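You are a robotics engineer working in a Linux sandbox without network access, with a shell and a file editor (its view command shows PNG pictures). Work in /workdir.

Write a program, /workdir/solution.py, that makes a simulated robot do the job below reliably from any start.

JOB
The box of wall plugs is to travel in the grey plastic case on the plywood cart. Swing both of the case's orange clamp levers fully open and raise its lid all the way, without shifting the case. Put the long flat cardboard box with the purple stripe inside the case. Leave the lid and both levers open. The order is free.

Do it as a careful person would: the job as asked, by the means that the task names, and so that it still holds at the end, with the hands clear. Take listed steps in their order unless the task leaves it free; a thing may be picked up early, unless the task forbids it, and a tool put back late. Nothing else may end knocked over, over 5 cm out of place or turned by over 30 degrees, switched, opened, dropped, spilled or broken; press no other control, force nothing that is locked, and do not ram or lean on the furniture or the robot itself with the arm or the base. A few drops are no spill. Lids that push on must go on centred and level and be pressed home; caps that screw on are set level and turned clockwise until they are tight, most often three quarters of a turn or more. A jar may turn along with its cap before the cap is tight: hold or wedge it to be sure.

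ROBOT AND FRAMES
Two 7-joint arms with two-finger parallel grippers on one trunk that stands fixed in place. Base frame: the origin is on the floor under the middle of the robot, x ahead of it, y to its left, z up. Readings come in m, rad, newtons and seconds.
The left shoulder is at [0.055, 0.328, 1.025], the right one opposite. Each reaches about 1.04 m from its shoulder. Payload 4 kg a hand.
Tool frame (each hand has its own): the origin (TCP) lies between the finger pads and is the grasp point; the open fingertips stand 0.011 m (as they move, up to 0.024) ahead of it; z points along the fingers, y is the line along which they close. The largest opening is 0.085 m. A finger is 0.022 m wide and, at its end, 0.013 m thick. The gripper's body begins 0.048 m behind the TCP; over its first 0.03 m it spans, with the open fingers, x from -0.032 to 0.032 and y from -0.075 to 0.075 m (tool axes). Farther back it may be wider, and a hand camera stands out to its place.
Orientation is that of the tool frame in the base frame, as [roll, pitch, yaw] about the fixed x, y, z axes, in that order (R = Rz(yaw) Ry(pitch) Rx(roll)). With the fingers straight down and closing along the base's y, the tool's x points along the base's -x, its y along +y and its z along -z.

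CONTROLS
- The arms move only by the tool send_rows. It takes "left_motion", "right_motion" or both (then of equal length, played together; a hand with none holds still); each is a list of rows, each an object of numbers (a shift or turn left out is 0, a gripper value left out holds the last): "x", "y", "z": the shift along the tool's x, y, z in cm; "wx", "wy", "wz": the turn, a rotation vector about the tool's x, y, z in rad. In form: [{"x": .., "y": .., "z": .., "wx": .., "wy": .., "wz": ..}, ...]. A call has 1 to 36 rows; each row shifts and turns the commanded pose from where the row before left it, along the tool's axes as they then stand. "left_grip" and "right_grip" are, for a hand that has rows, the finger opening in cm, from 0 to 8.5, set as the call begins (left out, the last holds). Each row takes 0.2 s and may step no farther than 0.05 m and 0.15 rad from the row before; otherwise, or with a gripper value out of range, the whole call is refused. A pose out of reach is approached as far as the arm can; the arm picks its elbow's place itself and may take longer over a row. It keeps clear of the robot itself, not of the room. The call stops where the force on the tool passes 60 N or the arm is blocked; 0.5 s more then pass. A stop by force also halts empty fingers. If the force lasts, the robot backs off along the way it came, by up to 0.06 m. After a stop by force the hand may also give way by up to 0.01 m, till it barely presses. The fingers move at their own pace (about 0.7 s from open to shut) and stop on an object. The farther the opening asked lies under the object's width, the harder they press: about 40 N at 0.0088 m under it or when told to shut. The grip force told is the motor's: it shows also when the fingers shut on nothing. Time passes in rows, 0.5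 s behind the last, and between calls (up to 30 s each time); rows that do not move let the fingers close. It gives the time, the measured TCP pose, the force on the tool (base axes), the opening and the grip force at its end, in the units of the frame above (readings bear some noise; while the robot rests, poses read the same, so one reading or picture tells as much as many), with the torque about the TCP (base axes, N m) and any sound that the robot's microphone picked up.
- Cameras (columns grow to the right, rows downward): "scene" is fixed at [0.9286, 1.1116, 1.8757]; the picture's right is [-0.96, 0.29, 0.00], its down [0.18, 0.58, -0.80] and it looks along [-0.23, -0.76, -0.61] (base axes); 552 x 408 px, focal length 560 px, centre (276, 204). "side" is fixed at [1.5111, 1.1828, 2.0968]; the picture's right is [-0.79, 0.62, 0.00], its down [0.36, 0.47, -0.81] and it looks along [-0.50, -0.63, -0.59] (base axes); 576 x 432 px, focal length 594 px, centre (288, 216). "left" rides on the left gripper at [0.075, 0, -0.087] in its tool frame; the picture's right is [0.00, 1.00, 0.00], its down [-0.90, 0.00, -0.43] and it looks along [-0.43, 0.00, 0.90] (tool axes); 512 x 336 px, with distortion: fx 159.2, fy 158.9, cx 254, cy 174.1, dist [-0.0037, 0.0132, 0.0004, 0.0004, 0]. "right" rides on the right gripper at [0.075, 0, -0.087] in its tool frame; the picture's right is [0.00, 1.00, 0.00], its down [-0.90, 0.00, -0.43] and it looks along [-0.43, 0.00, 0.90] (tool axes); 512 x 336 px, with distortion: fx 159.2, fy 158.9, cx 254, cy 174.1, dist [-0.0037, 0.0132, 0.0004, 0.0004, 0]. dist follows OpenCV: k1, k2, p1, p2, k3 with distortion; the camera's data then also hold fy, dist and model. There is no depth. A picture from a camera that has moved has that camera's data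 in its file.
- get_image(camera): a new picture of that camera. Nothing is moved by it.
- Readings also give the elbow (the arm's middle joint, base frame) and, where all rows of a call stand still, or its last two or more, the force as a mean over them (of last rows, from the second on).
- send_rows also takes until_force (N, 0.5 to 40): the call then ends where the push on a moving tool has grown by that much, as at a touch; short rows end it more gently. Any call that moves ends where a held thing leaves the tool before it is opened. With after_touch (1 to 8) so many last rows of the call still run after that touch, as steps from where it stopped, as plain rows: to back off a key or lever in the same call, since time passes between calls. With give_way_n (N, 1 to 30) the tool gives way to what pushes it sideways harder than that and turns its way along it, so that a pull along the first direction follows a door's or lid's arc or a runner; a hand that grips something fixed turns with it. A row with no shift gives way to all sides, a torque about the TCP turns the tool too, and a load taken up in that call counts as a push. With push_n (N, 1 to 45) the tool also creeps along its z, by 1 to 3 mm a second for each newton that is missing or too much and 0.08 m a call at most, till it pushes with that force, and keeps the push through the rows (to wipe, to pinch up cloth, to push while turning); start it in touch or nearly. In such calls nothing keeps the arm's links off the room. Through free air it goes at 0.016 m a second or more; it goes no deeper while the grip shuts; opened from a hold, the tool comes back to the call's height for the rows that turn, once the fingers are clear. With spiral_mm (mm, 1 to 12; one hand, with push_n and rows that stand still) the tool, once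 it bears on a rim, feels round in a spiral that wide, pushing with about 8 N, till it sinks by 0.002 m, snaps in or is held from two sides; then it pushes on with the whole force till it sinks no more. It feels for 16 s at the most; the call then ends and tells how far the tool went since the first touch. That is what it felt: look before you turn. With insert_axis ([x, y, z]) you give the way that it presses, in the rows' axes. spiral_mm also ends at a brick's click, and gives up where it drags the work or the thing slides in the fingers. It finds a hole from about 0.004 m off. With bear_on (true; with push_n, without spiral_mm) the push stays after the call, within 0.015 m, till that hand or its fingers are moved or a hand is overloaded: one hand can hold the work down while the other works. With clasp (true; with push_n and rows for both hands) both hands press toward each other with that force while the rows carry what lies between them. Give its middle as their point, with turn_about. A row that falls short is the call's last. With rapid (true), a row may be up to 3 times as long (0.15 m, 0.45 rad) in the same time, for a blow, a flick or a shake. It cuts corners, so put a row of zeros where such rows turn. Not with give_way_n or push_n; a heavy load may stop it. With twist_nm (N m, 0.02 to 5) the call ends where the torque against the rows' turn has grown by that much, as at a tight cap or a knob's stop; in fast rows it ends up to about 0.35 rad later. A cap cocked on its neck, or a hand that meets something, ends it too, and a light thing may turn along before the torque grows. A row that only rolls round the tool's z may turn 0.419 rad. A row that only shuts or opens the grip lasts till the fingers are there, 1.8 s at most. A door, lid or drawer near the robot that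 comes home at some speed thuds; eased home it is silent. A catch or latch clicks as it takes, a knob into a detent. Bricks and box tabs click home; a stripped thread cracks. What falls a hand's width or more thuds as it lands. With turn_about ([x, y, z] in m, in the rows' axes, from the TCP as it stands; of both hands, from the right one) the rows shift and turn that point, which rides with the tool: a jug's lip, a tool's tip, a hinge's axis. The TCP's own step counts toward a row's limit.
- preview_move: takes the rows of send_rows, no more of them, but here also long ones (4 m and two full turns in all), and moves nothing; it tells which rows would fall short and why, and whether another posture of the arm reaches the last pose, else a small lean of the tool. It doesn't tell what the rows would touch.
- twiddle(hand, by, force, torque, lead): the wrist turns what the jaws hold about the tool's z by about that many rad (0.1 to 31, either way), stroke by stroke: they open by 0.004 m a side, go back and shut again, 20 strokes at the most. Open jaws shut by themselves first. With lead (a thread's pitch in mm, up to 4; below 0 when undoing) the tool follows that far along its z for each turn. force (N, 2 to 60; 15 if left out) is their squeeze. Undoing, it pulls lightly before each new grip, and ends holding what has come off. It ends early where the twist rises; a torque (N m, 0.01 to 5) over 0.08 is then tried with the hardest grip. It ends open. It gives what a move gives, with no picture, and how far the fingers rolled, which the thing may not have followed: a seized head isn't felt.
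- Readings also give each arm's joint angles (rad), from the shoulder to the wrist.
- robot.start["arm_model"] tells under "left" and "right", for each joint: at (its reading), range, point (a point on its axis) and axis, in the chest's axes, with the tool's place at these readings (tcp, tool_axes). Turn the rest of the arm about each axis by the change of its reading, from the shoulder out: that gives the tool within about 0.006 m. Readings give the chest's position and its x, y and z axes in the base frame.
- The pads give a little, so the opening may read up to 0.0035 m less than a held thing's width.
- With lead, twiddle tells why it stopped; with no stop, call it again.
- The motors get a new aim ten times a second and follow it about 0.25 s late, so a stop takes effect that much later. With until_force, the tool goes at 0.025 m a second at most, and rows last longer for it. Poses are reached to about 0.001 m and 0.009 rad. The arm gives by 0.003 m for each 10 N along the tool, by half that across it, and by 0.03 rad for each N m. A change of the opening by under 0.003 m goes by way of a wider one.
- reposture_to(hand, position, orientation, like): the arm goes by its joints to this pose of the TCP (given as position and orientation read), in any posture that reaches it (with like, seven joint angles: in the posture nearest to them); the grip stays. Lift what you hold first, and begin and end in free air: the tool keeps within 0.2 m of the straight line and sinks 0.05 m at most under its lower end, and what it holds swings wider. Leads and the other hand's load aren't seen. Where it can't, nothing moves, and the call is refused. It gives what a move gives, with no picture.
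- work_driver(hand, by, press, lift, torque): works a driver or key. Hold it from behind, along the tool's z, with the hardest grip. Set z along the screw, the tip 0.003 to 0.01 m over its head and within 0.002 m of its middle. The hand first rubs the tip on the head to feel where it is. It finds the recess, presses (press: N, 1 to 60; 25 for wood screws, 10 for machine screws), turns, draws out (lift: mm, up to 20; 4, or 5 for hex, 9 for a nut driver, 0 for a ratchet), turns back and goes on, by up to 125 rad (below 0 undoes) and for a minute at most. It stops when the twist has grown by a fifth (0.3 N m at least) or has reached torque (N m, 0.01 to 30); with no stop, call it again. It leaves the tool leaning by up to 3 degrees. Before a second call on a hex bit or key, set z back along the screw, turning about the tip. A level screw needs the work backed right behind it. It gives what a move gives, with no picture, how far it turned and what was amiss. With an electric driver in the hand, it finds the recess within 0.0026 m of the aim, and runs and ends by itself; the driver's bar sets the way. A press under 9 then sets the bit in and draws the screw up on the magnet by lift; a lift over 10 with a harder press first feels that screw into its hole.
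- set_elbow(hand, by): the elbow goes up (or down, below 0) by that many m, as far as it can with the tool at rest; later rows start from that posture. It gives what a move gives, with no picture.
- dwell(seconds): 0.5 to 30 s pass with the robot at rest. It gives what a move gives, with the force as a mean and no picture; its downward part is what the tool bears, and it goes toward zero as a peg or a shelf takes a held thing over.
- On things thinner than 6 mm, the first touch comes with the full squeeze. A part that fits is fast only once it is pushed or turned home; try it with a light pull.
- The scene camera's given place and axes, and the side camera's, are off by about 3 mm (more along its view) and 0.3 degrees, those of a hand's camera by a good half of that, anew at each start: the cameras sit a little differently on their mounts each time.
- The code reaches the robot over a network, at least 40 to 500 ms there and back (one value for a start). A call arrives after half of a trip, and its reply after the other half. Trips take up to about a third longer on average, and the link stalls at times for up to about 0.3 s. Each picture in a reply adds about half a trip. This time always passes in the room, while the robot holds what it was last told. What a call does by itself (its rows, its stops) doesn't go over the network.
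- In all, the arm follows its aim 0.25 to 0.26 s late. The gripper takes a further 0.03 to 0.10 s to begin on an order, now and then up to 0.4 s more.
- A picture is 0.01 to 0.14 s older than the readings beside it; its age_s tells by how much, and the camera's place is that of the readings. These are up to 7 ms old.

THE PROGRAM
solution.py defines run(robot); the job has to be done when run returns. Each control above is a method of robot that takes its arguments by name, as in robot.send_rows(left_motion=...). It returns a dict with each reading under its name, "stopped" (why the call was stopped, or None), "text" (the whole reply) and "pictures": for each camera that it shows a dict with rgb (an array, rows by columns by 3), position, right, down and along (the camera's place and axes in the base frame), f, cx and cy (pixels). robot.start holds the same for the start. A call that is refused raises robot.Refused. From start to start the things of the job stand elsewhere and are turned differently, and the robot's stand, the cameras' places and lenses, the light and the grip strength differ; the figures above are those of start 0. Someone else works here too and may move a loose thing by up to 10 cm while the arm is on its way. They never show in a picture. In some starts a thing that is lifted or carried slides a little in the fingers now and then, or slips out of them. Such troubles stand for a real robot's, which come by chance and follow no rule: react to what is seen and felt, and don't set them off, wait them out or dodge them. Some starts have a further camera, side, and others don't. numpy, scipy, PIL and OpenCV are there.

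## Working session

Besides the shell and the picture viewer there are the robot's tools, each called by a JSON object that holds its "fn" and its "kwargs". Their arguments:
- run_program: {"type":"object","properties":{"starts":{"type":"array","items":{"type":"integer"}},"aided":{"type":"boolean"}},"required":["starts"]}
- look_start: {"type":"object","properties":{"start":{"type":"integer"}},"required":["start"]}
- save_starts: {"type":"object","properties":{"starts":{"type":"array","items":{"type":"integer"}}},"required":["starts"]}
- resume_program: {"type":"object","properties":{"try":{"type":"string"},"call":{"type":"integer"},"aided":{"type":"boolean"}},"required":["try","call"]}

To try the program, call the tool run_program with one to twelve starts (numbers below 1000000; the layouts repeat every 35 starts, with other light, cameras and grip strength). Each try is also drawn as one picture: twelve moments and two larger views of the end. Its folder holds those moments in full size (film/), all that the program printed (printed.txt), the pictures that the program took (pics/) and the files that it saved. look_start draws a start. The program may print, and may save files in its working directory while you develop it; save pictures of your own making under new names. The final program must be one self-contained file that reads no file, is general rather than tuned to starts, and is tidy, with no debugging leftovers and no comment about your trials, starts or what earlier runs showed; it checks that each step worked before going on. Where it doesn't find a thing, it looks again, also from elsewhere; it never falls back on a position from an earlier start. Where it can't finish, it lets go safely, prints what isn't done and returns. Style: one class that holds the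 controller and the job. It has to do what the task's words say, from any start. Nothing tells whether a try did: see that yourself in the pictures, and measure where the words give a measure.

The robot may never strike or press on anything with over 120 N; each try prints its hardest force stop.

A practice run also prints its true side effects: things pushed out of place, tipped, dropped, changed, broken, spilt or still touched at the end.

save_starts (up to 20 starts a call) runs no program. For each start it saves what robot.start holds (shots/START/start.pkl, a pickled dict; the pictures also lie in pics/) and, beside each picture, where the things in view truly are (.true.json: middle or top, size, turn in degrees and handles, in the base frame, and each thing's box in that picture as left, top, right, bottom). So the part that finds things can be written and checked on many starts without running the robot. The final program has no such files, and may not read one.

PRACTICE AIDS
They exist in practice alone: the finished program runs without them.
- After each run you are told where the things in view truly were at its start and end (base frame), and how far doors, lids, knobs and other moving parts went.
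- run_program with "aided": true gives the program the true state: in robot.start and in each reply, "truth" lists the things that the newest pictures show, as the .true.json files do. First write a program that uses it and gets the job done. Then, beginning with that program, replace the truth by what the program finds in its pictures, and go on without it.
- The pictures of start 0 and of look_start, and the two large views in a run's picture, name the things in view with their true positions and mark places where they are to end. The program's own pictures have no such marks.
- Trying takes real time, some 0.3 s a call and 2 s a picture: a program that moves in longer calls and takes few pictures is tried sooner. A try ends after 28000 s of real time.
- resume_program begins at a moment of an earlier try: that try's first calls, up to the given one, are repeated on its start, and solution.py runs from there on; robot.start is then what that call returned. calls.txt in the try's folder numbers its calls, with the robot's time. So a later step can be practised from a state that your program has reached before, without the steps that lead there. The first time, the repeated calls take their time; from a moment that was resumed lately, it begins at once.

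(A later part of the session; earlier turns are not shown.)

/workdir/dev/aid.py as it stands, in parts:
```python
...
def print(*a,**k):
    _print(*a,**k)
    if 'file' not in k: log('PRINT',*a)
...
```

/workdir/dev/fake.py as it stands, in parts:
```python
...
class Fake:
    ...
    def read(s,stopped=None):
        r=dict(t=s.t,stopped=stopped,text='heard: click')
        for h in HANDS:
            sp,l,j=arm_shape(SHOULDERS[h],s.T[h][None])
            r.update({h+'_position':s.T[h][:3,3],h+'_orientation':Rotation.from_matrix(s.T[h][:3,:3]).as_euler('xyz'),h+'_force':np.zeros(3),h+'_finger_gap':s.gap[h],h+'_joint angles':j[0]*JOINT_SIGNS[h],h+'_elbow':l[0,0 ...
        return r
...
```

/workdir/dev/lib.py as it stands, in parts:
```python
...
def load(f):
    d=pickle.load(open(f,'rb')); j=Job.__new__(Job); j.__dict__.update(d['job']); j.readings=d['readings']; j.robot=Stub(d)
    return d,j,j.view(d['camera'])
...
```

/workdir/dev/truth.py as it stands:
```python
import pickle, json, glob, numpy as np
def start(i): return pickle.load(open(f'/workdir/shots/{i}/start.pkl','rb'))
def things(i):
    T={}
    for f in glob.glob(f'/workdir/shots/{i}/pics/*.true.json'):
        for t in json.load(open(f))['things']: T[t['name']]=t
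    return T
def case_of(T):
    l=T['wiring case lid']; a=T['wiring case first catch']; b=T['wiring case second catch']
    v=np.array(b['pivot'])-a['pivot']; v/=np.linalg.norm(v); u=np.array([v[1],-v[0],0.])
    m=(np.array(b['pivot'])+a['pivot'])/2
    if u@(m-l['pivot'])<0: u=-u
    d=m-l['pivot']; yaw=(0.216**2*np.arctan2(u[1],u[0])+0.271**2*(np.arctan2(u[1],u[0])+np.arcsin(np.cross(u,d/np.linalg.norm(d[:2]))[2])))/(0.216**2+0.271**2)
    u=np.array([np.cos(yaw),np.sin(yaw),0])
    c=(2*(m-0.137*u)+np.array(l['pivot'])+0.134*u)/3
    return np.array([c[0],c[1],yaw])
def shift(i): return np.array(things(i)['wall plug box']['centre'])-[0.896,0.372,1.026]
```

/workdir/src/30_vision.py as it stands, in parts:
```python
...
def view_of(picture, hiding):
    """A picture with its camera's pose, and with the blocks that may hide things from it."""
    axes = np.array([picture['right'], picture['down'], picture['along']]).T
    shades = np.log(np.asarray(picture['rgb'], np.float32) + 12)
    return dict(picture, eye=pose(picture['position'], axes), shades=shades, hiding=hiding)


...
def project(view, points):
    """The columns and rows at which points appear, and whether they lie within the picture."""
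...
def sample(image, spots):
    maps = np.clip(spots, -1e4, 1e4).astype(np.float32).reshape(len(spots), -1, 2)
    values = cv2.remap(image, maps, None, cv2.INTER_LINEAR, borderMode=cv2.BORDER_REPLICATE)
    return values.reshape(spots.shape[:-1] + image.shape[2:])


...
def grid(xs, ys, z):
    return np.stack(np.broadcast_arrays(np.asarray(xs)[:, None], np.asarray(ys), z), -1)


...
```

```bash
cd /workdir; cat src/20_plans.py src/25_boxplans.py
```

```text
# ---------------------------------------------------------------- plans, all in the case's frame

def leading(blocks, way, softness):
    """The foremost spot of a set of blocks along a way, as a mean of its corners, and how far they reach."""
    corners = place(blocks, CUBE).reshape(blocks.shape[:-3] + (-1, 3))
    reach = corners @ way
    weight = np.exp((reach - reach.max(-1, keepdims=True)) / softness)[..., None]
    return (corners * weight).sum(-2) / weight.sum(-2), reach.max(-1)


def arm_merit(shoulder, path, hand, lid):
    """Score of tool poses for reach, for the arm's room beside the lid and for keeping over the things round about."""
    spare, links, joints = arm_shape(shoulder, path)
    parts = np.concatenate([path[..., None, :, :] @ hand, links], -3)
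    beside = clearance(links, (lid_frame(lid) @ LID)[..., None, :, :], 0.05)
    near = clearance(parts[..., 2:-3, :, :], SURROUNDINGS, 0.0)
    far = clearance(parts[..., [-3, -1], None, :, :], SURROUNDINGS, 0.03).min(-2) - 0.03
    return (merit(spare.min(-1), 0.04) + merit(beside.min(-1), 0.05) + 10 * near.min(-1)
            + far @ [20, 50] - 0.05 * (joints[..., [4, 6]] ** 2).sum(-1).max(-1))


LEVER_GRIPS = [(25, 88), (-50, 50), (-110, 110), (-0.006, 0.006)]


def lever_merit(shoulder, path, index, angles, levers, lid):
    """Score of poses of the shut hand at a lever, which stands at these angles, for room and reach."""
    hand = hand_blocks(0)
    parts = path[:, :, None] @ hand
    others = np.delete(case_blocks(lid, levers), 2 + index, 0)
    own = (lever_frame(index, angles) @ LEVER)[:, None]
    gap = np.minimum(clearance(parts[:, :, FINGERS:], others, 0.012), clearance(parts[:, :, FINGERS:], own, 0.012))
    overhang = leading(parts[:, -1, :2 * FINGERS], X, 1)[1] - 0.195
    return (merit(gap.min(1) + 0.002, 0.012) + arm_merit(shoulder, path[:, [0, -1]], hand, lid) - 40 * overhang
            + merit(clearance(parts[:, angles > 20, :FINGERS], others, 0.006).min(1), 0.006))


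def plan_drag(shoulder, index, levers, lid):
    """The shut fingers bear on the lever's top and drag it out by friction. Gives the score and the tool poses."""
    angles = np.linspace(levers[index], LEVER_DRAGGED, 5)
    frames = lever_frame(index, angles)
    top = frames @ pose(LEVER_LENGTH * Z)

    def lay_out(choice):
        axes = aimed(shoulder, PIVOTS[index], choice[:, :3])
        tips = pose(axes=axes)[:, None] @ hand_blocks(0)[:FINGERS]
        lowest, depth = leading(tips, -Z, 0.0015)
        first = (top[0, :3, 3] + choice[:, 3:] * Y - lowest) * [1, 1, 0] + (top[0, 2, 3] + depth[:, None]) * Z
        free, _ = travel(pose(first + 0.05 * X)[:, None] @ tips, (pose(0.002 * X) @ LID)[None], -X)
        first[:, 0] += np.maximum(0.05 - free, 0)
        held = place(top, np.clip(first + lowest - top[0, :3, 3], -0.005, 0.005) * X).swapaxes(0, 1)
        over = first[:, None] + held - held[:, :1] + 0.02 * Z
        fall, face = travel(pose(over)[:, :, None] @ tips[:, None], (frames @ LEVER)[:, None], -Z)
        return pose(over - np.minimum(fall, 0.05)[..., None] * Z, axes[:, None]), np.abs(face[:, 0, 2])

    def score(choice):
        path, square = lay_out(choice)
        return merit(square - 0.9, 0.1) + lever_merit(shoulder, path[:, ::4], index, angles[::4], levers, lid)

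    choice, value = search(score, LEVER_GRIPS, 400)
    return value, lay_out(choice[None])[0][0]


def plan_push(shoulder, index, levers, lid):
    """The shut fingers get behind the lever and push it down. Gives the score and the tool poses."""
    angles = np.r_[np.linspace(np.clip(levers[index] - 8, 30, 60), 72, 5), 76, 80, 84]

    def lay_out(choice):
        axes = aimed(shoulder, PIVOTS[index], choice[:, :3])
        tips = pose(axes=axes)[:, None] @ hand_blocks(0)[:FINGERS]
        places, square = [], []
        for frame in lever_frame(index, angles):
            way = frame[:3, 0]
            spot, _ = leading(tips, unit(way - 0.6 * frame[:3, 2]), 0.0015)
            behind = place(frame, np.array([[-0.025, 0, LEVER_LENGTH - 0.0065]])) + choice[:, 3:] * Y - spot
            gap, face = travel(pose(behind)[:, None] @ tips, (frame @ LEVER)[None], way)
            places.append(behind + np.minimum(gap, 0.05)[:, None] * way)
            square.append(np.abs(face @ way))
        return pose(np.stack(places, 1), axes[:, None]), np.min(square[:6], 0)

    def score(choice):
        path, square = lay_out(choice)
        return merit(square - 0.7, 0.3) + lever_merit(shoulder, path[:, [0, 2, 5]], index, angles[[0, 2, 5]], levers, lid)

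    choice, value = search(score, LEVER_GRIPS, 400)
    return value, lay_out(choice[None])[0][0]


def hook_entry(tool, angle):
    """From under the tab of the lid at this angle, the pose a little lower and clear of the tab."""
    return pose(lid_frame(angle)[:3, :3] @ [0.02, 0, -0.006]) @ tool


def plan_hook(shoulder, start, levers):
    """One finger of the open hand goes under the lid's tab and follows its arc from the start angle to the stop.

    Gives the score and the tool poses along the arc.
    """
    hand = hand_blocks(HOOK_OPENING)

    def lay_out(choice, angles):
        lids = lid_frame(angles)
        risen = np.sin(np.radians(np.minimum(angles, 90)))[:, None]
        axes = aimed(shoulder, (lids @ TAB)[:, :3, 3], choice[:, None, :3] + risen * choice[:, None, 3:6])
        lower = (aimed(shoulder, TAB[:3, 3], choice[:, :3])[:, 2, 1] < 0).astype(int)
        axes = lids[:, :3, :3].swapaxes(-1, -2) @ axes
        finger = pose(axes=axes)[:, :, None] @ hand[np.stack([lower, lower + 2], 1)][:, None]
        spot, reach = leading(finger, -X, 0.004)
        below = np.stack([LID_FRONT + 0.0035 + reach, choice[:, 6:] - spot[..., 1], 0.03 - spot[..., 2]], -1)
        rise, face = travel(pose(below)[:, :, None] @ finger, TAB[None], Z)
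        _, outer = travel(pose(below + 0.005 * X)[:, :, None] @ finger, TAB[None], Z)
        square = np.minimum(np.abs(face[..., 2]), np.abs(outer[..., 2])).min(1)
        return lids @ pose(below + np.minimum(rise, 0.1)[..., None] * Z, axes), merit(square - 0.55, 0.4)

    def score(choice):
        angles = start + (LID_OPEN - start) * np.array([0, 0.14, 0.33, 0.57, 0.8, 1])
        path, contact = lay_out(choice, angles)
        parts, case = path[:, :, None] @ hand, case_blocks(angles, levers)
        gap = clearance(parts[:, :, FINGERS:], case, 0.01).min(1)
        tips = clearance(parts[:, :, :FINGERS], np.delete(case, 1, 1), 0.003).min(1)
        path[:, 0] = hook_entry(path[:, 0], start)
        return 2 * contact + merit(gap + 0.001, 0.01) + merit(tips, 0.003) + arm_merit(shoulder, path, hand, angles)

    bounds = [(10, 50), (-70, 70), (-130, 130), (-50, 10), (-40, 40), (-40, 40), (-0.043, 0.043)]
    choice, value = search(score, bounds, 800, 20)
    angles = np.r_[np.linspace(start, 98, 29), 100, 101.5, 102.5, LID_OPEN + 2.5]
    return value, lay_out(choice[None], angles)[0][0]


WAY_ROOM = 0.025


def plan_way(shoulder, case, start, goal, hand, fixed):
    """A way between two tool poses: up and back from each, and between these by the joints, bent as needed.

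    Gives by how much it lacks the room wanted beside the fixed blocks, and the tool poses.
    """
    shoulder = place(np.linalg.inv(case), shoulder[None])[0]
    rest = AT_REST + np.arctan2(case[1, 0], case[0, 0]) * np.eye(7)[0]
    legs = np.array([0.2, 0.55, 1])

    def lay_out(choice, count):
        ends = [pose(end[:3, 3] + up[:, None] * Z - back[:, None] * end[:3, 2], end[:3, :3])
                for end, up, back in ((start, *choice.T[:2]), (goal, *choice.T[2:4]))]
        first, last = (arm_shape(shoulder, end[:, None])[2] for end in ends)
        for joints in (first, last):
            joints[..., 0] -= 2 * np.pi * np.round((joints[..., 0] - rest[0]) / (2 * np.pi))
        shares = np.arange(1, count)[:, None] / count
        joints = first + (last - first) * shares
        bend = (rest - joints) * [1, 1, 1, 1, 0, 0.5, 0] * choice[:, None, 4:5] + choice[:, None, 5:]
        middle = arm_pose(shoulder, joints + bend * np.sin(np.pi * shares))
        return np.concatenate([blend(start, ends[0], legs), middle, blend(goal, ends[1], legs[::-1])], 1)

    def gaps(path):
        spare, links, _ = arm_shape(shoulder, path)
        parts = np.concatenate([path[..., None, :, :] @ hand, links], -3)
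        return spare, clearance(parts, fixed, 0.04), clearance(np.delete(parts, -2, -3), SURROUNDINGS, 0.05)

    def score(choice):
        path = lay_out(choice, 12)
        spare, gap, over = gaps(path)
        distance, turn = apart(path[:, 1:], path[:, :-1])
        length = np.maximum(distance, 0.2 * turn).sum(1)
        return (merit(spare, 0.02) + 3 * merit(gap, 0.04) + 20 * (over - 0.05)).sum(1) - 4 * length

    ends = np.array([[start], [goal]])
    spare, end_gaps, _ = gaps(ends)
    for freedom, tries, rounds in ((0, 60, 4), (0.3, 400, 12), (0.7, 1000, 24)):
        bounds = [(0, 0.25), (0, 0.2)] * 2 + [(0, 1), *np.outer([1, 1, 0, 1, 1.5, 1.5, 1.5], [-freedom, freedom])]
        path = np.concatenate([lay_out(search(score, bounds, tries, rounds)[0][None], 12)[0], [goal]])
        steps = subdivide(path[0], path[1:], 0.02, 0.1)
        reach, gap, _ = gaps(steps)
        lack = (np.minimum((end_gaps - 0.003 + 0.15 * apart(ends, steps)[0]).min(0), WAY_ROOM) - gap).max()
        if lack < 0 and reach.min() > min(0, spare.min() - 0.002):
            break
    return lack, path


def plan_look(shoulder, points, hand, case, lid, rolls):
    """A tool pose from which the hand's camera sees the points over the fingers, steeply and from near by."""
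    middle = points.mean(0)

    def lay_out(choice):
        axes = aimed(shoulder, middle, choice[:, :3])
        return pose(middle, axes) @ pose(choice[:, 3:4] * X - choice[:, 4:] * Z - CAMERA[:3, 3])

    def score(choice):
        tools = lay_out(choice)
        eyes = tools @ CAMERA
        seen = place(np.linalg.inv(eyes), points)
        across, down = np.moveaxis(seen[..., :2] / np.maximum(seen[..., 2:], 0.01), -1, 0)
        framed = np.minimum.reduce([1.5 - np.abs(across), 1.0 + down, 0.15 - down]).min(-1)
        rays = points - eyes[:, None, :3, 3]
        free, _ = travel(grown(eyes @ pose(axes=0.001 * np.eye(3)), 0.01)[:, None, None], case[:1], rays)
        parts = tools[:, None] @ hand
        room = clearance(parts, np.concatenate([case, SURROUNDINGS]), 0.05)
        return (merit(framed, 0.1) + merit(room, 0.05) - 3 * ((free > 0) & (free < 0.9)).mean(-1) - 5 * choice[:, 4]
                - 2 * unit(rays)[..., 2].mean(-1) + arm_merit(shoulder, tools[:, None], hand, lid))

    choice, value = search(score, [(15, 100), (-70, 70), rolls, (-0.08, 0.08), (0.18, 0.5)], 300, 8)
    return value, lay_out(choice[None])[0]


def grasp_on(shape, shift, pitch):
    """Tool poses in a box's frame: shifted along its top, pitched down from its x, and closing across it."""
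    axes = spin(np.radians(pitch)[..., None] * Y) @ np.array([Z, -Y, X])
    return pose(shift[..., None] * X + (shape[2, 2] - GRIP_DEPTH) * Z, axes)


def rise_from(tools, height, back):
    """Tool poses on the way up from the given ones, drawn back a little against the fingers' heading."""
    step = height * Z - back[..., None] * unit(tools[..., :3, 2] * [1, 1, 0])
    return pose(step[..., None, :] * np.array([[0], [0.5], [1]])) @ tools[..., None, :, :]


def pick_merit(shoulder, box, shape, grasps, case):
    """Score of grasps on a box where it lies, and the ways up from them."""
    hand = hand_blocks(FULL_OPENING)
    path = rise_from(box @ grasps, 0.09, np.full(len(grasps), 0.035))
    closed = clearance((grasps[:, None] @ hand_blocks(2 * shape[1, 1]))[:, 8:], shape[None], 0.01)
    room = clearance(path[:, :, None] @ hand, case, 0.015).min(1)
    return (merit(closed, 0.01) + merit(room, 0.015) - (grasps[:, 0, 3] / 0.07) ** 2
            + arm_merit(shoulder, path[:, ::2], hand, LID_OPEN)), path


def place_merit(shoulder, shape, grasps, choice, case, contents):
    """Score of places on the case's floor for the box in these grasps, and the ways up from them."""
    hand = hand_blocks(2 * shape[1, 1] + RELEASE)
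    ahead = np.degrees(np.arctan2(-shoulder[1], -shoulder[0]))
    box = pose(choice[:, :1] * X + choice[:, 1:2] * Y + (FLOOR + shape[2, 2]) * Z,
               spin(np.radians(ahead + choice[:, 2:3]) * Z))
    path = rise_from(box @ grasps, 0.11, choice[:, 3])
    boxes = path @ (np.linalg.inv(grasps) @ shape)[:, None]
    parts = path[:, :, None] @ hand
    room = np.minimum(clearance(parts, case[:-1], 0.02), clearance(boxes[:, :, None], case[:-1], 0.02)).min(1)
    lowest = np.concatenate([boxes[:, :1], parts[:, 0, :FINGERS]], 1)
    return (merit(room, 0.018) + 0.5 * merit(clearance(lowest, contents, 0.012), 0.012)
            + arm_merit(shoulder, path[:, ::2], hand, LID_OPEN)), path


GRASPS = [(-0.052, 0.052), (35, 90)]
APPROACH = 0.09
PLACES = [(-0.1, 0.1), (-0.15, 0.15), (-100, 100), (0, 0.06)]


def plan_place(shoulder, shape, grasp, case, contents):
    """The score of the best place for a box that is held in this grasp, and the way up from it."""
    turned = grasp if grasp[0, 2] > 0 else HALF_TURN @ grasp

    def lay_out(choice):
        return place_merit(shoulder, shape, np.tile(turned, (len(choice), 1, 1)), choice, case, contents)

    choice, value = search(lambda choice: lay_out(choice)[0], PLACES, 1000, 16)
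    return value, lay_out(choice[None])[1][0]


def plan_grasp(shoulder, shape, case, contents, merit_of):
    """The score and the grasp that is best both for putting the box into the case and by a further measure."""
    def score(choice):
        grasps = grasp_on(shape, *choice.T[:2])
        return merit_of(grasps) + place_merit(shoulder, shape, grasps, choice[:, 2:], case, contents)[0]

    choice, value = search(score, GRASPS + PLACES, 1500, 24)
    return value, grasp_on(shape, *choice[:2])


def sharing_merit(grasps, other):
    """Score of grasps for their room beside another hand's grasp on the same box."""
    hand = hand_blocks(FULL_OPENING)
    return merit(clearance(grasps[:, None] @ hand, other @ hand) - 0.02, 0.03)


def plan_offer(shoulder, box, shape, case):
    """The score and the grasp with which a hand best picks the box up so as to leave its far end to the other."""
    taken = HALF_TURN @ grasp_on(shape, np.array(-0.048), np.array(58.0))

    def score(choice):
        grasps = grasp_on(shape, *choice.T)
        return pick_merit(shoulder, box, shape, grasps, case)[0] + sharing_merit(grasps, taken)

    choice, value = search(score, GRASPS, 200, 6)
    return value, grasp_on(shape, *choice)


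def plan_meeting(shoulders, grasps, shape, obstacles):
    """The score and the box's pose where two hands best hold it together: low and near the case."""
    hand = hand_blocks(FULL_OPENING)
    across = unit(shoulders[1] - shoulders[0]) * np.sign(grasps[0][0, 2])
    facing = pose(axes=spin(np.arctan2(across[1], across[0]) * Z))

    def lay_out(choice):
        return pose(choice[:, :3]) @ facing @ shifted(choice * [0, 0, 0, 1, 1, 1])

    def score(choice):
        boxes = lay_out(choice)
        value, arms = -3 * np.linalg.norm(choice[:, :3], axis=-1), []
        for shoulder, grasp, fixed in zip(shoulders, grasps, obstacles):
            path = boxes[:, None] @ grasp @ pose(np.outer([0, -APPROACH], Z))
            parts = np.concatenate([path[:, 0, None] @ hand, (boxes @ shape)[:, None]], 1)
            room = clearance(parts, np.concatenate([fixed, SURROUNDINGS]), 0.05)
            value += arm_merit(shoulder, path, hand, LID_OPEN) + merit(room, 0.05)
            arms.append(arm_shape(shoulder, path)[1][:, 0])
        return value + merit(clearance(*arms) - 0.03, 0.05)

    choice, value = search(score, [(-0.4, 0.4), (-0.4, 0.4), (0.25, 0.55), (-60, 60), (-25, 25), (-45, 45)], 1000, 16)
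    return value, lay_out(choice[None])[0]
```

```bash
cd /workdir; cat src/30_vision.py src/35_boxvision.py; cat dev/aid.py dev/lg.sh dev/lib.py dev/mk.sh
```

```text
# ---------------------------------------------------------------- seeing

def view_of(picture, hiding):
    """A picture with its camera's pose, and with the blocks that may hide things from it."""
    axes = np.array([picture['right'], picture['down'], picture['along']]).T
    shades = np.log(np.asarray(picture['rgb'], np.float32) + 12)
    return dict(picture, eye=pose(picture['position'], axes), shades=shades, hiding=hiding)


def within(frame, view):
    """The same view, told in another frame."""
    return dict(view, eye=np.linalg.inv(frame) @ view['eye'], hiding=np.linalg.inv(frame) @ view['hiding'])


def project(view, points):
    """The columns and rows at which points appear, and whether they lie within the picture."""
    offsets = (points - view['eye'][:3, 3]).reshape(-1, 3)
    x, y, depth = (view['eye'][:3, :3].T @ offsets.T).reshape((3,) + points.shape[:-1]).astype(np.float32)
    x, y = x / np.maximum(depth, 1e-3), y / np.maximum(depth, 1e-3)
    k1, k2, p1, p2, k3 = np.float32(view.get('dist', np.zeros(5)))
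    r = np.minimum(x * x + y * y, 4)
    bulge = 1 + r * (k1 + r * (k2 + r * k3)) + 2 * p1 * y + 2 * p2 * x
    column = view['cx'] + view['f'] * (x * bulge + p2 * r)
    row = view['cy'] + view.get('fy', view['f']) * (y * bulge + p1 * r)
    rows, columns, _ = view['shades'].shape
    return np.stack([column, row], -1), (r < 4) & (column > 2) & (row > 2) & (column < columns - 3) & (row < rows - 3)


def sample(image, spots):
    maps = np.clip(spots, -1e4, 1e4).astype(np.float32).reshape(len(spots), -1, 2)
    values = cv2.remap(image, maps, None, cv2.INTER_LINEAR, borderMode=cv2.BORDER_REPLICATE)
    return values.reshape(spots.shape[:-1] + image.shape[2:])


def first_hit(eye, points, blocks):
    """At what share of the way from the eye to each point it first meets one of the blocks (inf: never)."""
    shares = np.full(points.shape[:-1], np.inf)
    for inverse in np.linalg.inv(blocks):
        start, way = place(inverse, eye[None, :3, 3])[0], (points - eye[:3, 3]) @ inverse[:3, :3].T
        way = np.where(np.abs(way) < 1e-9, 1e-9, way)
        enter, leave = (-start / way - 1 / np.abs(way)).max(-1), (-start / way + 1 / np.abs(way)).min(-1)
        shares = np.where((enter < leave) & (enter > 0), np.minimum(enter, shares), shares)
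    return shares


def in_sight(view, points, blocks=np.zeros((0, 4, 4))):
    return project(view, points)[1] & (first_hit(view['eye'], points, np.concatenate([view['hiding'], blocks])) > 1)


def grid(xs, ys, z):
    return np.stack(np.broadcast_arrays(np.asarray(xs)[:, None], np.asarray(ys), z), -1)


def outline(xs, ys, z, piece=0.04):
    """The edges of a level rectangle, cut into pieces of five points each."""
    corners = grid(xs, ys, z)[[0, 0, 1, 1, 0], [0, 1, 1, 0, 0]]
    return np.concatenate([np.linspace(a, b, 5 * int(np.ceil(np.linalg.norm(b - a) / piece)) + 2)[1:-1].reshape(-1, 5, 3)
                           for a, b in zip(corners, corners[1:])])


def contrast(view, edges, width):
    """How clearly the colour changes across pieces of edge, from 0 to 1, within so many pixels."""
    spots, _ = project(view, edges)
    across = width * unit(spots[..., -1:, :] - spots[..., :1, :])[..., ::-1] * [1, -1]
    image = cv2.GaussianBlur(view['shades'], (0, 0), 0.7 * width)
    step = np.linalg.norm((sample(image, spots + across) - sample(image, spots - across)).mean(-2), axis=-1)
    return step / (step + 0.3)


RIBS = [(-0.1178, -0.0977), (0.0977, 0.1178)]
RIB_END, RIB_TOP = 0.1035, 0.111
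LID_EDGES = np.concatenate([outline((-0.1278, 0.1278), (-0.1785, 0.1785), 0.1074)]
                           + [outline((-RIB_END, RIB_END), rib, RIB_TOP) for rib in RIBS])
RIM_EDGES = outline((-0.13, 0.13), (-0.18, 0.18), 0.085)


def spot_case(view):
    """Searches the bench for a plain lid with two dark ribs. Gives the likeness and the pose, front or back."""
    cell = 0.0065
    points = grid(np.arange(0.25, 1.3, cell), np.arange(-0.8, 0.8, cell), LID_TOP)
    seen = in_sight(view, points).astype(np.float32)
    shades = sample(view['shades'], project(view, points)[0])
    grey = shades.mean(-1)
    grey, tint = grey - ndimage.median_filter(grey, 9), shades[..., 0] - shades[..., 2]
    layers = seen[..., None] * np.stack([seen, -grey, tint, grey ** 2 + tint ** 2], -1)
    cells, best = grid(*[np.arange(-33, 34) * cell] * 2, 0), (0, pose())
    for yaw in np.radians(np.arange(0, 180, 3)):
        x, y, _ = np.moveaxis(np.abs(cells @ spin(yaw * Z)), -1, 0)
        lid = (x < 0.12) & (y < 0.17)
        ribs = (x < RIB_END) & (y > RIBS[1][0]) & (y < RIBS[1][1])
        (count, dark, tinted, power), (on_ribs, ribs_dark, _, _) = (
            np.moveaxis(cv2.filter2D(layers, -1, mask.astype(np.float32), borderType=cv2.BORDER_CONSTANT), -1, 0)
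            for mask in (lid, ribs))
        count = np.maximum(count, 1)
        spread = (power - (dark ** 2 + tinted ** 2) / count + 0.001 * lid.sum()) * ribs.sum()
        likeness = (ribs_dark - dark * on_ribs / count) / np.sqrt(np.maximum(spread, 1))
        if likeness.max() > best[0]:
            best = likeness.max(), pose(points.reshape(-1, 3)[likeness.argmax()] * [1, 1, 0], spin(yaw * Z))
    return best


def fit_edges(view, edges, reach):
    """Moves edges within a reach till they lie on the picture's. Gives their mean contrast and the motion."""
    motion = pose()
    for share, width in ((1, 2.0), (0.2, 1.0)):
        moved = place(motion, edges)
        moved = moved[in_sight(view, moved).all(-1)]
        if len(moved) < 12:
            return 0, motion
        choice, value = search(lambda choice: contrast(view, place(shifted(choice)[:, None], moved), width).mean(-1),
                               np.outer([reach, reach, 0.7 * reach, 200 * reach], [-share, share]))
        motion = shifted(choice) @ motion
    return value, motion


def settle(motions, eyes):
    """The level motion that explains those which one camera saw from several poses, sitting a little off its mount."""
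    system = np.vstack([np.hstack([np.eye(3)[:, :2], eye[:3, :3]]) for eye in eyes] + [0.3 * np.eye(5)[2:]])
    x, y = np.linalg.lstsq(system, np.r_[motions[:, :3, 3].ravel(), 0, 0, 0], rcond=None)[0][:2]
    return pose((x, y, 0), spin(np.arcsin(motions[:, 1, 0]).mean() * Z))


def lid_angle(view):
    """The angle at which the outline of a lid that stands open best lies on the picture's edges; None if none does."""
    angles, matches = np.arange(76, 109), []
    edges = np.concatenate([RIM_EDGES, outline((-0.1278, 0.1278), (-0.1785, 0.1785), 0.1074)])
    for lid in lid_frame(angles):
        moved = place(lid, edges[edges[:, 2, 0] > 0])
        seen = in_sight(view, moved, grown(lid @ LID, -0.004)[None]).all(-1)
        matches.append((contrast(view, moved, 1.0) * seen).sum() / (seen.sum() + 3))
    return angles[np.argmax(matches)] if max(matches) > 0.3 else None


# What is printed on each long face of the box: mean colour, and extent in hundredths from the left and the top.
PRINT = [((218, 175, 112), 0, 100, 0, 100), ((88, 65, 95), 0, 100, 0, 25), ((160, 140, 145), 5, 54, 3, 23),
         ((125, 102, 68), 20, 80, 31, 59), ((180, 142, 102), 5, 30, 64, 80), ((185, 170, 150), 68, 96, 68, 95)]
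BACKGROUND = (140, 110, 75)
TONES = np.array([[0.2, 0.2, 0.2], [0, -1.2, 1.2], [0.8, -0.8, 0]], np.float32).T      # brightness and two hues


def levelled(tones, seen):
    """The tones at a face's points in sight, less their mean. Brightness is levelled row by row, against shadows."""
    sums, counts = (tones * seen).sum(-2, keepdims=True), seen.sum(-2, keepdims=True)
    return seen * (tones - np.where(X, sums / np.maximum(counts, 1), sums.sum(-3, keepdims=True) / counts.sum()))


def box_faces(view, box, shape, blur):
    """For each long face in sight: its points in the box's frame, which are seen, its print either way up, its weight."""
    image = np.zeros((100, 100, 3), np.float32)
    for colour, left, right, top, bottom in PRINT:
        image[left:right, top:bottom] = TONES.T @ np.log((np.array(colour) + 12) / (np.array(BACKGROUND) + 12))
    faces = []
    for roll in range(4):
        face = shape @ pose(axes=spin(roll * np.pi / 2 * X))
        points = place(face, grid(np.linspace(0.95, -0.95, 20), np.linspace(-0.89, 0.91, 11), 1.01))
        seen = in_sight(view, place(box, points))[..., None].astype(np.float32)
        facing = unit(view['eye'][:3, 3] - box[:3, 3]) @ unit((box @ face)[:3, 2])
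        if facing > 0.25 and seen.mean() > 0.2:
            soft = ndimage.gaussian_filter(image, (blur / 0.00175, blur / 0.00046 / facing, 0), mode='constant')[2::5, 5:96:9]
            faces.append((points, seen, levelled(np.stack([soft, soft[::-1, ::-1]]), seen), facing * seen.mean()))
    return faces


def fit_box(view, box, shape, reach, tries=600):
    """Moves the box till its print matches the picture. Gives the likeness and the pose.

    The reach is that of shifts along the box's x, y, z and along the line of sight, and of turns about its z, y, x.
    """
    value = 0
    for share, blur in ((1, 0.004), (0.25, 0.002)):
        sight = (box[:3, 3] - view['eye'][:3, 3]) @ box[:3, :3]
        pixel = np.linalg.norm(sight) / view['f']
        image = cv2.GaussianBlur(view['shades'], (0, 0), max(blur / pixel, 0.5)) @ TONES
        faces = box_faces(view, box, shape, np.hypot(blur, 0.7 * pixel))
        if not faces:
            return 0, box
        edges = outline(shape[0, 0] * np.array([-1, 1]), shape[1, 1] * np.array([-1, 1]), shape[2, 2], 0.02)
        edges = edges[in_sight(view, place(box, edges)).all(-1)]

        def lay_out(choice):
            return box @ pose(choice[..., 3:4] * unit(sight)) @ shifted(np.delete(choice, 3, -1))

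        def likeness(choice):
            total = 0
            for points, seen, prints, weight in faces:
                found = levelled(sample(image, project(view, place(lay_out(choice)[:, None], points))[0]), seen)[:, None]
                total += weight * (2 * (found * prints).sum((2, 3, 4)) / (found ** 2 + prints ** 2).sum((2, 3, 4))).max(1)
            return total / sum(face[3] for face in faces)

        def score(choice):
            if len(edges) < 4:
                return likeness(choice)
            moved = place(lay_out(choice)[:, None], edges)
            return likeness(choice) + 0.5 * contrast(view, moved, max(1.2, 0.6 * blur / pixel)).mean(-1)

        choice, _ = search(score, np.outer(reach, [-share, share]), tries, 16)
        value, box = likeness(choice[None])[0], lay_out(choice)
    return value, box


def spot_box(view):
    """Searches round purple patches for the box, lying flat or on its side. Gives the likeness, pose and shape."""
    level, eye = 0.13, view['eye'][:3, 3]
    points = grid(np.arange(0.2, 1.35, 0.004), np.arange(-0.8, 0.9, 0.004), level)
    red, green, blue = np.moveaxis(sample(view['shades'], project(view, points)[0]), -1, 0)
    purple = (blue - green > 0.12) & (red - green > 0.04) & (blue - red > -0.12)
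    purple[purple] = in_sight(view, points[purple])
    labels = ndimage.label(ndimage.binary_dilation(purple, iterations=3))[0] * purple
    sizes, best = np.bincount(labels.ravel())[1:], (0, pose(), PLUG_BOX)
    for label in np.argsort(-sizes)[:3]:
        if sizes[label] < 15 or best[0] > 0.75:
            break
        patch = points[labels == label + 1]
        along = np.linalg.eigh(np.cov(patch[:, :2].T))[1][:, 1]
        guess = pose(patch.mean(0), spin(np.arctan2(along[1], along[0]) * Z))
        depth = 0.12 / abs(unit(patch.mean(0) - eye)[2])
        for shape in (PLUG_BOX, ON_ITS_SIDE):
            value, box = fit_box(view, guess, shape, [0.06, 0.045, 0, depth, 14], 2000)
            value, box = fit_box(view, box, shape, [0.01, 0.005, 0, 0.25 * depth, 4], 200)
            if value > best[0] + 0.02:
                best = value, box, shape
    return best


def slide_between(before, now, shape):
    """How a held box has slid between the pads, from two views of that hand's camera in the frame the box had at first.

    Gives the likeness of its print in the two views, and the motion.
    """
    points = place(shape, grid(np.linspace(-0.97, 0.97, 60), np.linspace(-0.9, 0.9, 18), 1).reshape(-1, 3))
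    points = points[in_sight(before, points)]
    motion = pose()
    for share, blur in ((1, 4), (0.3, 2), (0.08, 1)):
        first, second = (cv2.GaussianBlur(grey, (0, 0), blur) - cv2.GaussianBlur(grey, (0, 0), 3 * blur)
                         for grey in (before['shades'].mean(-1), now['shades'].mean(-1)))
        known = unit(np.tanh(5 * sample(first, project(before, points[None])[0])[0]))

        def lay_out(choice):
            return motion @ pose(choice[..., :1] * X + choice[..., 1:2] * Z, spin(np.radians(choice[..., 2:]) * Y))

        def likeness(choice):
            return unit(np.tanh(5 * sample(second, project(now, place(lay_out(choice), points))[0]))) @ known

        choice, value = search(likeness, np.outer([0.035, 0.035, 30], [-share, share]), int(200 + 2000 * share))
        motion = lay_out(choice)
    return value, motion


def lever_angle(views, index, lid):
    """The angle at which a lever best covers the orange in the pictures; None if they don't show it."""
    angles = np.arange(0, LEVER_OPEN + 1, 2)
    shared, either = np.zeros((2, len(angles)))
    for view in views:
        span = np.arange(-0.05, 0.05, 0.0015)
        points = PIVOTS[index] + 0.025 * (X + Z) + grid(span, span, 0) @ view['eye'][:3, :3].T
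        spots, inside = project(view, points)
        red, green, blue = np.moveaxis(sample(view['shades'], spots), -1, 0)
        nearest = first_hit(view['eye'], points, np.concatenate([view['hiding'], [lid_frame(lid) @ LID, BODY]]))
        masks = np.array([first_hit(view['eye'], points, lever[None]) < nearest
                          for lever in lever_frame(index, angles) @ LEVER]) & inside
        orange = (red - green > 0.45) & (red - blue > 0.9) & masks.any(0)
        shared, either = shared + (masks & orange).sum((1, 2)), either + (masks | orange).sum((1, 2))
    match = shared / (either + 30)
    return angles[match.argmax()] if match.max() > 0.3 else None


def case_contents(views):
    """Blocks round the blue connectors on the case's floor."""
    cell = 0.002
    points = grid(np.arange(-0.12, 0.12, cell), np.arange(-0.17, 0.17, cell), 0.018)
    blue = np.zeros(points.shape[:2], bool)
    for view in views:
        shades, seen = sample(view['shades'], project(view, points)[0]), in_sight(view, points, WALLS)
        if seen.any():
            tint = shades[..., 2] - shades[..., 0]
            blue |= seen & (tint > np.median(tint[seen]) + 0.3)
    labels, _ = ndimage.label(ndimage.binary_closing(blue, iterations=2))
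    patches = [points[part].reshape(-1, 3)[[0, -1]].T for part in ndimage.find_objects(labels)]
    return np.array([grown(block(x, y, (-0.1, 0.1)), 0.004) for x, y, _ in patches if np.ptp(x) * np.ptp(y) > 5e-5]
                    + [block((1, 2), (1, 2), (1, 2))])

import time,sys,pickle
np.set_printoptions(suppress=True,precision=3,linewidth=200)
def log(*a):
    with open('log.txt','a') as f: print(*a,file=f)
def true_case(T):
    l=T['wiring case lid']; a=T['wiring case first catch']; b=T['wiring case second catch']
    v=unit(np.array(b['pivot'])-a['pivot']); u=np.array([v[1],-v[0],0.])
    m=(np.array(b['pivot'])+a['pivot'])/2
    if u@(m-l['pivot'])<0: u=-u
    d=m-l['pivot']; yaw=np.arctan2(u[1],u[0])+0.6*np.arcsin(np.cross(u,d/np.linalg.norm(d[:2]))[2])
    u=np.array([np.cos(yaw),np.sin(yaw),0]); c=(2*(m-0.137*u)+np.array(l['pivot'])+0.134*u)/3
    return pose([c[0],c[1],0.88],spin(yaw*Z))
def short(M): return '[%s|%s]'%(' '.join('%.1f'%v for v in 1000*M[:3,3]),' '.join('%.1f'%v for v in np.degrees(Rotation.from_matrix(M[:3,:3]).as_rotvec())))
class Spy:
    """dev: logs each call"""
    def __init__(s,robot): s.r=robot; s.start=robot.start; s.Refused=robot.Refused; s.truth={}; s.note(robot.start); s.job=None; s.n=0
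    def note(s,res):
        for t in res.get('truth') or []: s.truth[t['name']]=t
    def state(s):
        T=s.truth; j=s.job
        try:
            b=T['wall plug box']; E=np.linalg.inv(j.case)@true_case(T)
            out=[[T[k]['now'] for k in('wiring case first catch','wiring case second catch','wiring case lid')],'C[%.1f %.1f %.1f]'%(*1000*E[:2,3],np.degrees(np.arctan2(E[1,0],E[0,0]))),b['centre'],b['yaw'],b['tilt']]
            if j.holder: out+=['inhand',np.round(1000*(j.grasp@np.linalg.inv(j.tool(j.holder))@np.r_[b['centre'],1])[:3]).astype(int)]
            return out
        except KeyError: return ''
    def __getattr__(s,name):
        def call(**kw):
            who=[]; f=sys._getframe(1)
            while f and len(who)<3:
                if f.f_code.co_name not in('move','view','<module>','<genexpr>','<listcomp>','run','wrapped'): who.append(f.f_code.co_name)
                f=f.f_back
            who='<'.join(who)
            try: res=getattr(s.r,name)(**kw)
            except s.Refused as e: log('  REFUSED',name,who,e); raise
            s.note(res); j=s.job
            if name=='preview_move':
                if 'short' in res['text']: log('  preview',res['text'][:400])
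            elif name=='get_image':
                s.n+=1
                pickle.dump(dict(pic=res['pictures'][kw['camera']],camera=kw['camera'],truth=dict(s.truth),who=who,readings={k:v for k,v in j.readings.items() if k!='pictures'},job={k:v for k,v in j.__dict__.items() if k not in('robot','readings')}),open('p%02d_%s.pkl'%(s.n,kw['camera']),'wb')); log('  pic',s.n,kw['camera'],who)
            else:
                j.readings=res
                h=kw.get('hand') or ('left' if 'left_motion' in kw else 'right')
                T=j.tool(h); L=np.linalg.inv(j.case)@T
                sp,links,q=arm_shape(SHOULDERS[h],T[None]); el=links[0,0,:3,3]*2-SHOULDERS[h]
                snd=[l[:110] for l in res['text'].split('\n') if not l.startswith(('t:','left','right','chest'))]
                log('%5.1f'%res['t'],h[0],who,len(kw.get(h+'_motion',[])),np.round(L[:3,3]*1000).astype(int),'F',np.round(j.case[:3,:3].T@res[h+'_force'],1),'g%.0f'%(1000*res[h+'_finger_gap']),'el%d'%(1000*np.linalg.norm(res[h+'_elbow']-el)),'sp%.0f'%(1000*sp[0]),*s.state(),*snd)
            return res
        return call
def traced(name,show):
    f=globals()[name]
    def wrapped(*a,**k):
        t=time.process_time(); r=f(*a,**k)
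        if sys._getframe(1).f_code.co_name!='spot_box': log('    >',name,show(r,a),'%.1fs'%(time.process_time()-t))
        return r
    globals()[name]=wrapped
for _n in('plan_drag','plan_push','plan_hook','plan_look','plan_place','plan_meeting'): traced(_n,lambda r,a:'%.1f'%r[0])
for _n in('plan_grasp','plan_offer'): traced(_n,lambda r,a:'%.1f (%d,%d)'%(r[0],1000*r[1][0,3],np.degrees(np.arccos(abs(r[1][0,2])))))
traced('plan_way',lambda r,a:'lack %d'%(1000*r[0]))
traced('spot_case',lambda r,a:'%.2f'%r[0]); traced('fit_edges',lambda r,a:'%.2f %s'%(r[0],short(r[1])))
traced('spot_box',lambda r,a:'%.2f %s %s'%(r[0],short(BENCH@r[1]),'flat' if r[2] is PLUG_BOX else 'SIDE'))
traced('fit_box',lambda r,a:'%.2f %s'%(r[0],short(np.linalg.inv(a[1])@r[1])))
for _n in('lever_angle','lid_angle'): traced(_n,lambda r,a:r)
traced('case_contents',lambda r,a:len(r)-1)
_print=print
def print(*a,**k):
    _print(*a,**k)
    if 'file' not in k: log('PRINT',*a)
class Dev(Job):
    def close_on_box(s,h,g):
        super().close_on_box(h,g); s.view(h)
    def go(s,h,*a,**k):
        super().go(h,*a,**k)
        if h==s.holder: s.view(h)
def spied(robot):
    spy=Spy(robot); job=Dev(spy); spy.job=job; return spy,job
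def run(robot):
    spied(robot)[1].run()
#!/bin/bash
# short log view
cut -c1-${W:-200} /workdir/runs/$1/log.txt | grep -v -e plan_way -e plan_look -e '^  pic' | sed -e 's/<[a-z_]*<[a-z_]* / /' -e 's/ stopped in row.*/ STOP/' -e 's/\[0\.[89][0-9]*, 0\.[34][0-9]*, 1\.026\] 175.0 0//'
import os; os.environ['OMP_NUM_THREADS']='1'; os.environ['OPENBLAS_NUM_THREADS']='1'
import glob
for f in sorted(glob.glob('/workdir/src/[0-9]*.py')): exec(compile(open(f).read(),f,'exec'))
exec(open('/workdir/dev/common.py').read())
exec('def true_case'+open('/workdir/dev/aid.py').read().split('def true_case')[1].split('class Spy')[0])
class Stub:
    def __init__(s,d): s.d=d
    def get_image(s,camera): return dict(pictures={camera:s.d['pic']})
def load(f):
    d=pickle.load(open(f,'rb')); j=Job.__new__(Job); j.__dict__.update(d['job']); j.readings=d['readings']; j.robot=Stub(d)
    return d,j,j.view(d['camera'])
def draw(im,v,blk,col,sc):
    P=place(blk,CUBE)
    for a in range(8):
        for b in(1,2,4):
            if not a&b:
                q=(project(v,np.linspace(P[a],P[a|b],8))[0]+.5)*sc-.5; cv2.polylines(im,[np.round(q*8).astype(np.int32)],False,col,1,cv2.LINE_AA,3)
def big(d,sc): return cv2.resize(d['pic']['rgb'][...,::-1],None,fx=sc,fy=sc,interpolation=cv2.INTER_CUBIC)
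#!/bin/bash
cd /workdir; cat src/[0-9]*.py "$@" > solution.py
```

View /workdir/start0/pics/000_side.png

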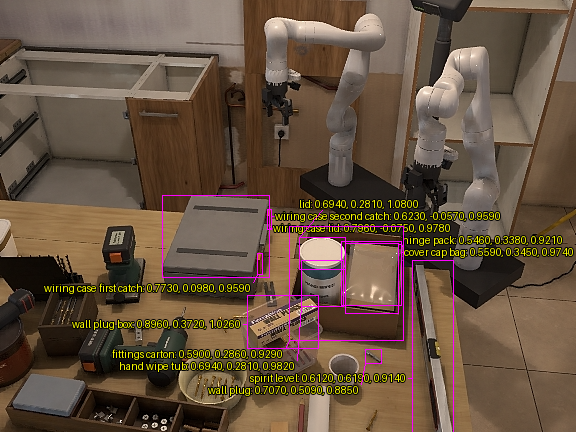

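```bash
cd /workdir; cat dev/common.py dev/plan6.py; ls runs | tail -20; python3 - <<'E'
import json,glob
for n in (0,22,25):
    T=json.load(open(glob.glob(f'shots/{n}/pics/*scene.true.json')[0]))
    T=T if isinstance(T,list) else T.get('things',T)
    print(n)
    for t in T: print('  ',t['name'],t.get('centre'),t.get('size'),t.get('yaw'))
E
```

```text
exec(open('/workdir/dev/truth.py').read())
import time,sys
np.set_printoptions(suppress=True,precision=3,linewidth=200)
SH={'left':np.array([0.06,0.335,1.025]),'right':np.array([0.06,-0.335,1.025])}
def caseframe(i):
    x,y,a=case_of(things(i)); return pose([x,y,0.88],spin(a*Z))
def clutter(i):
    s=pose(shift(i)); S=s@pose([1.038,-0.212,0],spin(np.radians(-36)*Z))
    L=[S@block((-0.042,0.052),(-0.03,0.15),(0.88,0.9)),S@block((-0.04,0.048),(0.0,0.105),(0.9,1.0)),S@block((-0.034,0.044),(0.006,0.116),(1.0,1.055))]
    for a in range(0,180,30): L.append(s@pose([0.694,0.281,0],spin(np.radians(a)*Z))@block((-.059,.059),(-.016,.016),(0.88,1.085)))
    L.append(s@pose([0.59,0.286,0],spin(np.radians(-139)*Z))@block((-.165,.165),(-.145,.145),(0.88,0.98)))
    L.append(s@pose([0.559,0.345,0],spin(np.radians(-139)*Z))@block((-.13,.13),(-.08,.08),(0.88,0.995)))
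    L.append(s@pose([0.896,0.36,0],spin(np.radians(-5)*Z))@block((-.085,.085),(-.08,.08),(0.88,1.005)))
    return np.array(L)
def show(m): return ' '.join(f'{k} {float(np.ravel(v)[0]):.3f}' for k,v in m.items())
NAMES=['sanderfoot','sander','sandertop']+['tub']*6+['carton','bag','cleartub']
def realgap(i,blocks):
    g=clearance(blocks[:,:,None,None],clutter(i)[:,None]); k=np.unravel_index(g.argmin(),g.shape)
    return 'real %.3f (pose %d block %d %s)'%(g.min(),k[0],k[1],NAMES[k[2]])
exec(open('/workdir/dev/lib.py').read())
CONT=np.load('/workdir/dev/contents.npy')
class R:
    def __init__(s,i): s.start=start(i)
_pw=plan_way
def plan_way(*a):
    global G
    t=time.time(); r=_pw(*a); G=r[0],time.time()-t; return r
def way(j,i,h,goal):
    try: p=j.way(h,goal)
    except RuntimeError: return 'FAIL %d'%(1000*G[0])
    d=subdivide(j.aim[h],p,0.045,0.14); sp,l,_=arm_shape(SHOULDERS[h],d); B=np.concatenate([d[:,None]@j.hand_shape(h),l],1); j.aim[h]=goal
    return 'gap %2d real %2d sp %2d rows %d %.1fs'%(1000*G[0],1000*clearance(B[:,:,None,None],clutter(i)[:,None]).min(),1000*sp.min(),len(d),G[1])
for i in map(int,sys.argv[1:]):
    j=Job(R(i)); j.case=caseframe(i); j.lid=105; j.levers=[80,80]; j.contents=CONT; b=things(i)['wall plug box']; j.box=pose(b['centre'],spin(np.radians(b['yaw'])*Z))
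    for h in HANDS: j.aim[h]=arm_pose(SHOULDERS[h],AT_REST)
    h,box,g=j.choose_pick(); up=j.case@pick_merit(j.shoulder(h),box,j.shape,g[None],j.case_shape())[1][0]
    out='%2d %4d '%(i,np.degrees(np.arctan2(j.case[1,0],j.case[0,0])))+way(j,i,h,up[-1]); j.holder,j.grasp=h,g
    v,w=j.plan_stowing(); out+=' | %.1f '%v
    if v<-2:
        v2,g2=j.plan_taking('right',g)
        if v2>v+1:
            B=j.case@plan_meeting(np.array([j.shoulder(h) for h in HANDS]),[g,g2],j.shape,j.case_shape())[1]
            out+='HAND '+way(j,i,'left',B@g)+' / '+way(j,i,'right',B@g2@pose(-APPROACH*Z)); j.aim['right']=B@g2; j.aim['left']=B@g@pose(-APPROACH*Z); j.holder,j.grasp='right',g2; j.opening['right']=0.05
            out+=' / '+way(j,i,'left',arm_pose(SHOULDERS['left'],AT_REST)); v,w=j.plan_stowing(); out+=' | %.1f '%v
    j.opening[j.holder]=0.05
    print(out+way(j,i,j.holder,j.case@w[-1]),flush=True)
011_start3
012_start3
013_start0
013_start1
013_start22
013_start32
014_start32
015_start32
016_start22
016_start3
016_start32
017_start22
018_start22
018_start3
019_start0
019_start23
019_start25
019_start27
019_start28
019_start3
0
   wiring case first catch [0.773, 0.098, 0.959] None None
   wiring case second catch [0.623, -0.057, 0.959] None None
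   wiring case lid [0.796, -0.075, 0.978] None None
   wall plug box [0.896, 0.372, 1.026] [0.175, 0.05, 0.042] 175.0
   cover cap bag [0.559, 0.345, 0.974] None None
   hinge pack [0.546, 0.338, 0.921] [0.27, 0.13, 0.075] -139.0
   fittings carton [0.59, 0.286, 0.929] [0.33, 0.29, 0.098] -139.0
   lid [0.694, 0.281, 1.08] [0.122, 0.122, 0.01] -135.0
   shelf pin bag [0.578, 0.189, 0.901] None None
   hand wipe tub [0.694, 0.281, 0.982] [0.114, 0.114, 0.197] -135.0
   spirit level [0.612, 0.619, 0.914] [0.68, 0.028, 0.068] -132.0
   wall plug [0.707, 0.509, 0.885] [0.05, 0.011, 0.01] -85.0
22
   wiring case first catch [0.819, -0.185, 0.959] None None
   wiring case second catch [0.966, -0.027, 0.959] None None
   wiring case lid [0.792, -0.013, 0.978] None None
   wall plug box [0.86, 0.407, 1.026] [0.175, 0.05, 0.042] 175.0
   cover cap bag [0.524, 0.38, 0.974] None None
   hinge pack [0.511, 0.373, 0.921] [0.27, 0.13, 0.075] -139.0
   fittings carton [0.555, 0.322, 0.929] [0.33, 0.29, 0.098] -139.0
   lid [0.659, 0.317, 1.08] [0.122, 0.122, 0.01] -135.0
   shelf pin bag [0.543, 0.224, 0.901] None None
   hand wipe tub [0.659, 0.317, 0.982] [0.114, 0.114, 0.197] -135.0
   spirit level [0.576, 0.654, 0.914] [0.68, 0.028, 0.068] -132.0
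   wall plug [0.672, 0.544, 0.885] [0.05, 0.011, 0.01] -85.0
25
   wiring case first catch [0.817, -0.297, 0.959] None None
   wiring case second catch [0.968, -0.142, 0.959] None None
   wiring case lid [0.794, -0.124, 0.978] None None
   wall plug box [0.896, 0.372, 1.026] [0.175, 0.05, 0.042] 175.0
   cover cap bag [0.559, 0.345, 0.974] None None
   hinge pack [0.546, 0.338, 0.921] [0.27, 0.13, 0.075] -139.0
   fittings carton [0.59, 0.286, 0.929] [0.33, 0.29, 0.098] -139.0
   lid [0.694, 0.281, 1.08] [0.122, 0.122, 0.01] -135.0
   shelf pin bag [0.578, 0.189, 0.901] None None
   hand wipe tub [0.694, 0.281, 0.982] [0.114, 0.114, 0.197] -135.0
   spirit level [0.612, 0.619, 0.914] [0.68, 0.028, 0.068] -132.0
   wall plug [0.707, 0.509, 0.885] [0.05, 0.011, 0.01] -85.0
```

```bash
cd /workdir; cat dev/truth.py; cat > dev/top.py <<'E'
exec(open('/workdir/dev/lib.py').read())
ims=[]
for i in map(int,sys.argv[1:]):
    s=start(i); v=view_of(s['pictures']['scene'],np.zeros((0,4,4)))
    pts=grid(np.arange(1.4,0.0,-0.003),np.arange(0.9,-0.9,-0.003),0.88)
    im=sample(np.asarray(s['pictures']['scene']['rgb']),project(v,pts)[0])[...,::-1].copy()
    for x in np.arange(0.2,1.4,0.2): cv2.line(im,(0,int((1.4-x)/0.003)),(600,int((1.4-x)/0.003)),(0,255,0),1); cv2.putText(im,'%.1f'%x,(0,int((1.4-x)/0.003)),0,0.4,(0,255,255))
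    for y in np.arange(-0.8,0.9,0.2): cv2.line(im,(int((0.9-y)/0.003),0),(int((0.9-y)/0.003),500),(0,255,0),1); cv2.putText(im,'%.1f'%y,(int((0.9-y)/0.003),12),0,0.4,(0,255,255))
    ims.append(im)
cv2.imwrite('/tmp/top.png',np.hstack(ims))
E
python3 dev/top.py 0 25
```

```text
import pickle, json, glob, numpy as np
def start(i): return pickle.load(open(f'/workdir/shots/{i}/start.pkl','rb'))
def things(i):
    T={}
    for f in glob.glob(f'/workdir/shots/{i}/pics/*.true.json'):
        for t in json.load(open(f))['things']: T[t['name']]=t
    return T
def case_of(T):
    l=T['wiring case lid']; a=T['wiring case first catch']; b=T['wiring case second catch']
    v=np.array(b['pivot'])-a['pivot']; v/=np.linalg.norm(v); u=np.array([v[1],-v[0],0.])
    m=(np.array(b['pivot'])+a['pivot'])/2
    if u@(m-l['pivot'])<0: u=-u
    d=m-l['pivot']; yaw=(0.216**2*np.arctan2(u[1],u[0])+0.271**2*(np.arctan2(u[1],u[0])+np.arcsin(np.cross(u,d/np.linalg.norm(d[:2]))[2])))/(0.216**2+0.271**2)
    u=np.array([np.cos(yaw),np.sin(yaw),0])
    c=(2*(m-0.137*u)+np.array(l['pivot'])+0.134*u)/3
    return np.array([c[0],c[1],yaw])
def shift(i): return np.array(things(i)['wall plug box']['centre'])-[0.896,0.372,1.026]
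```

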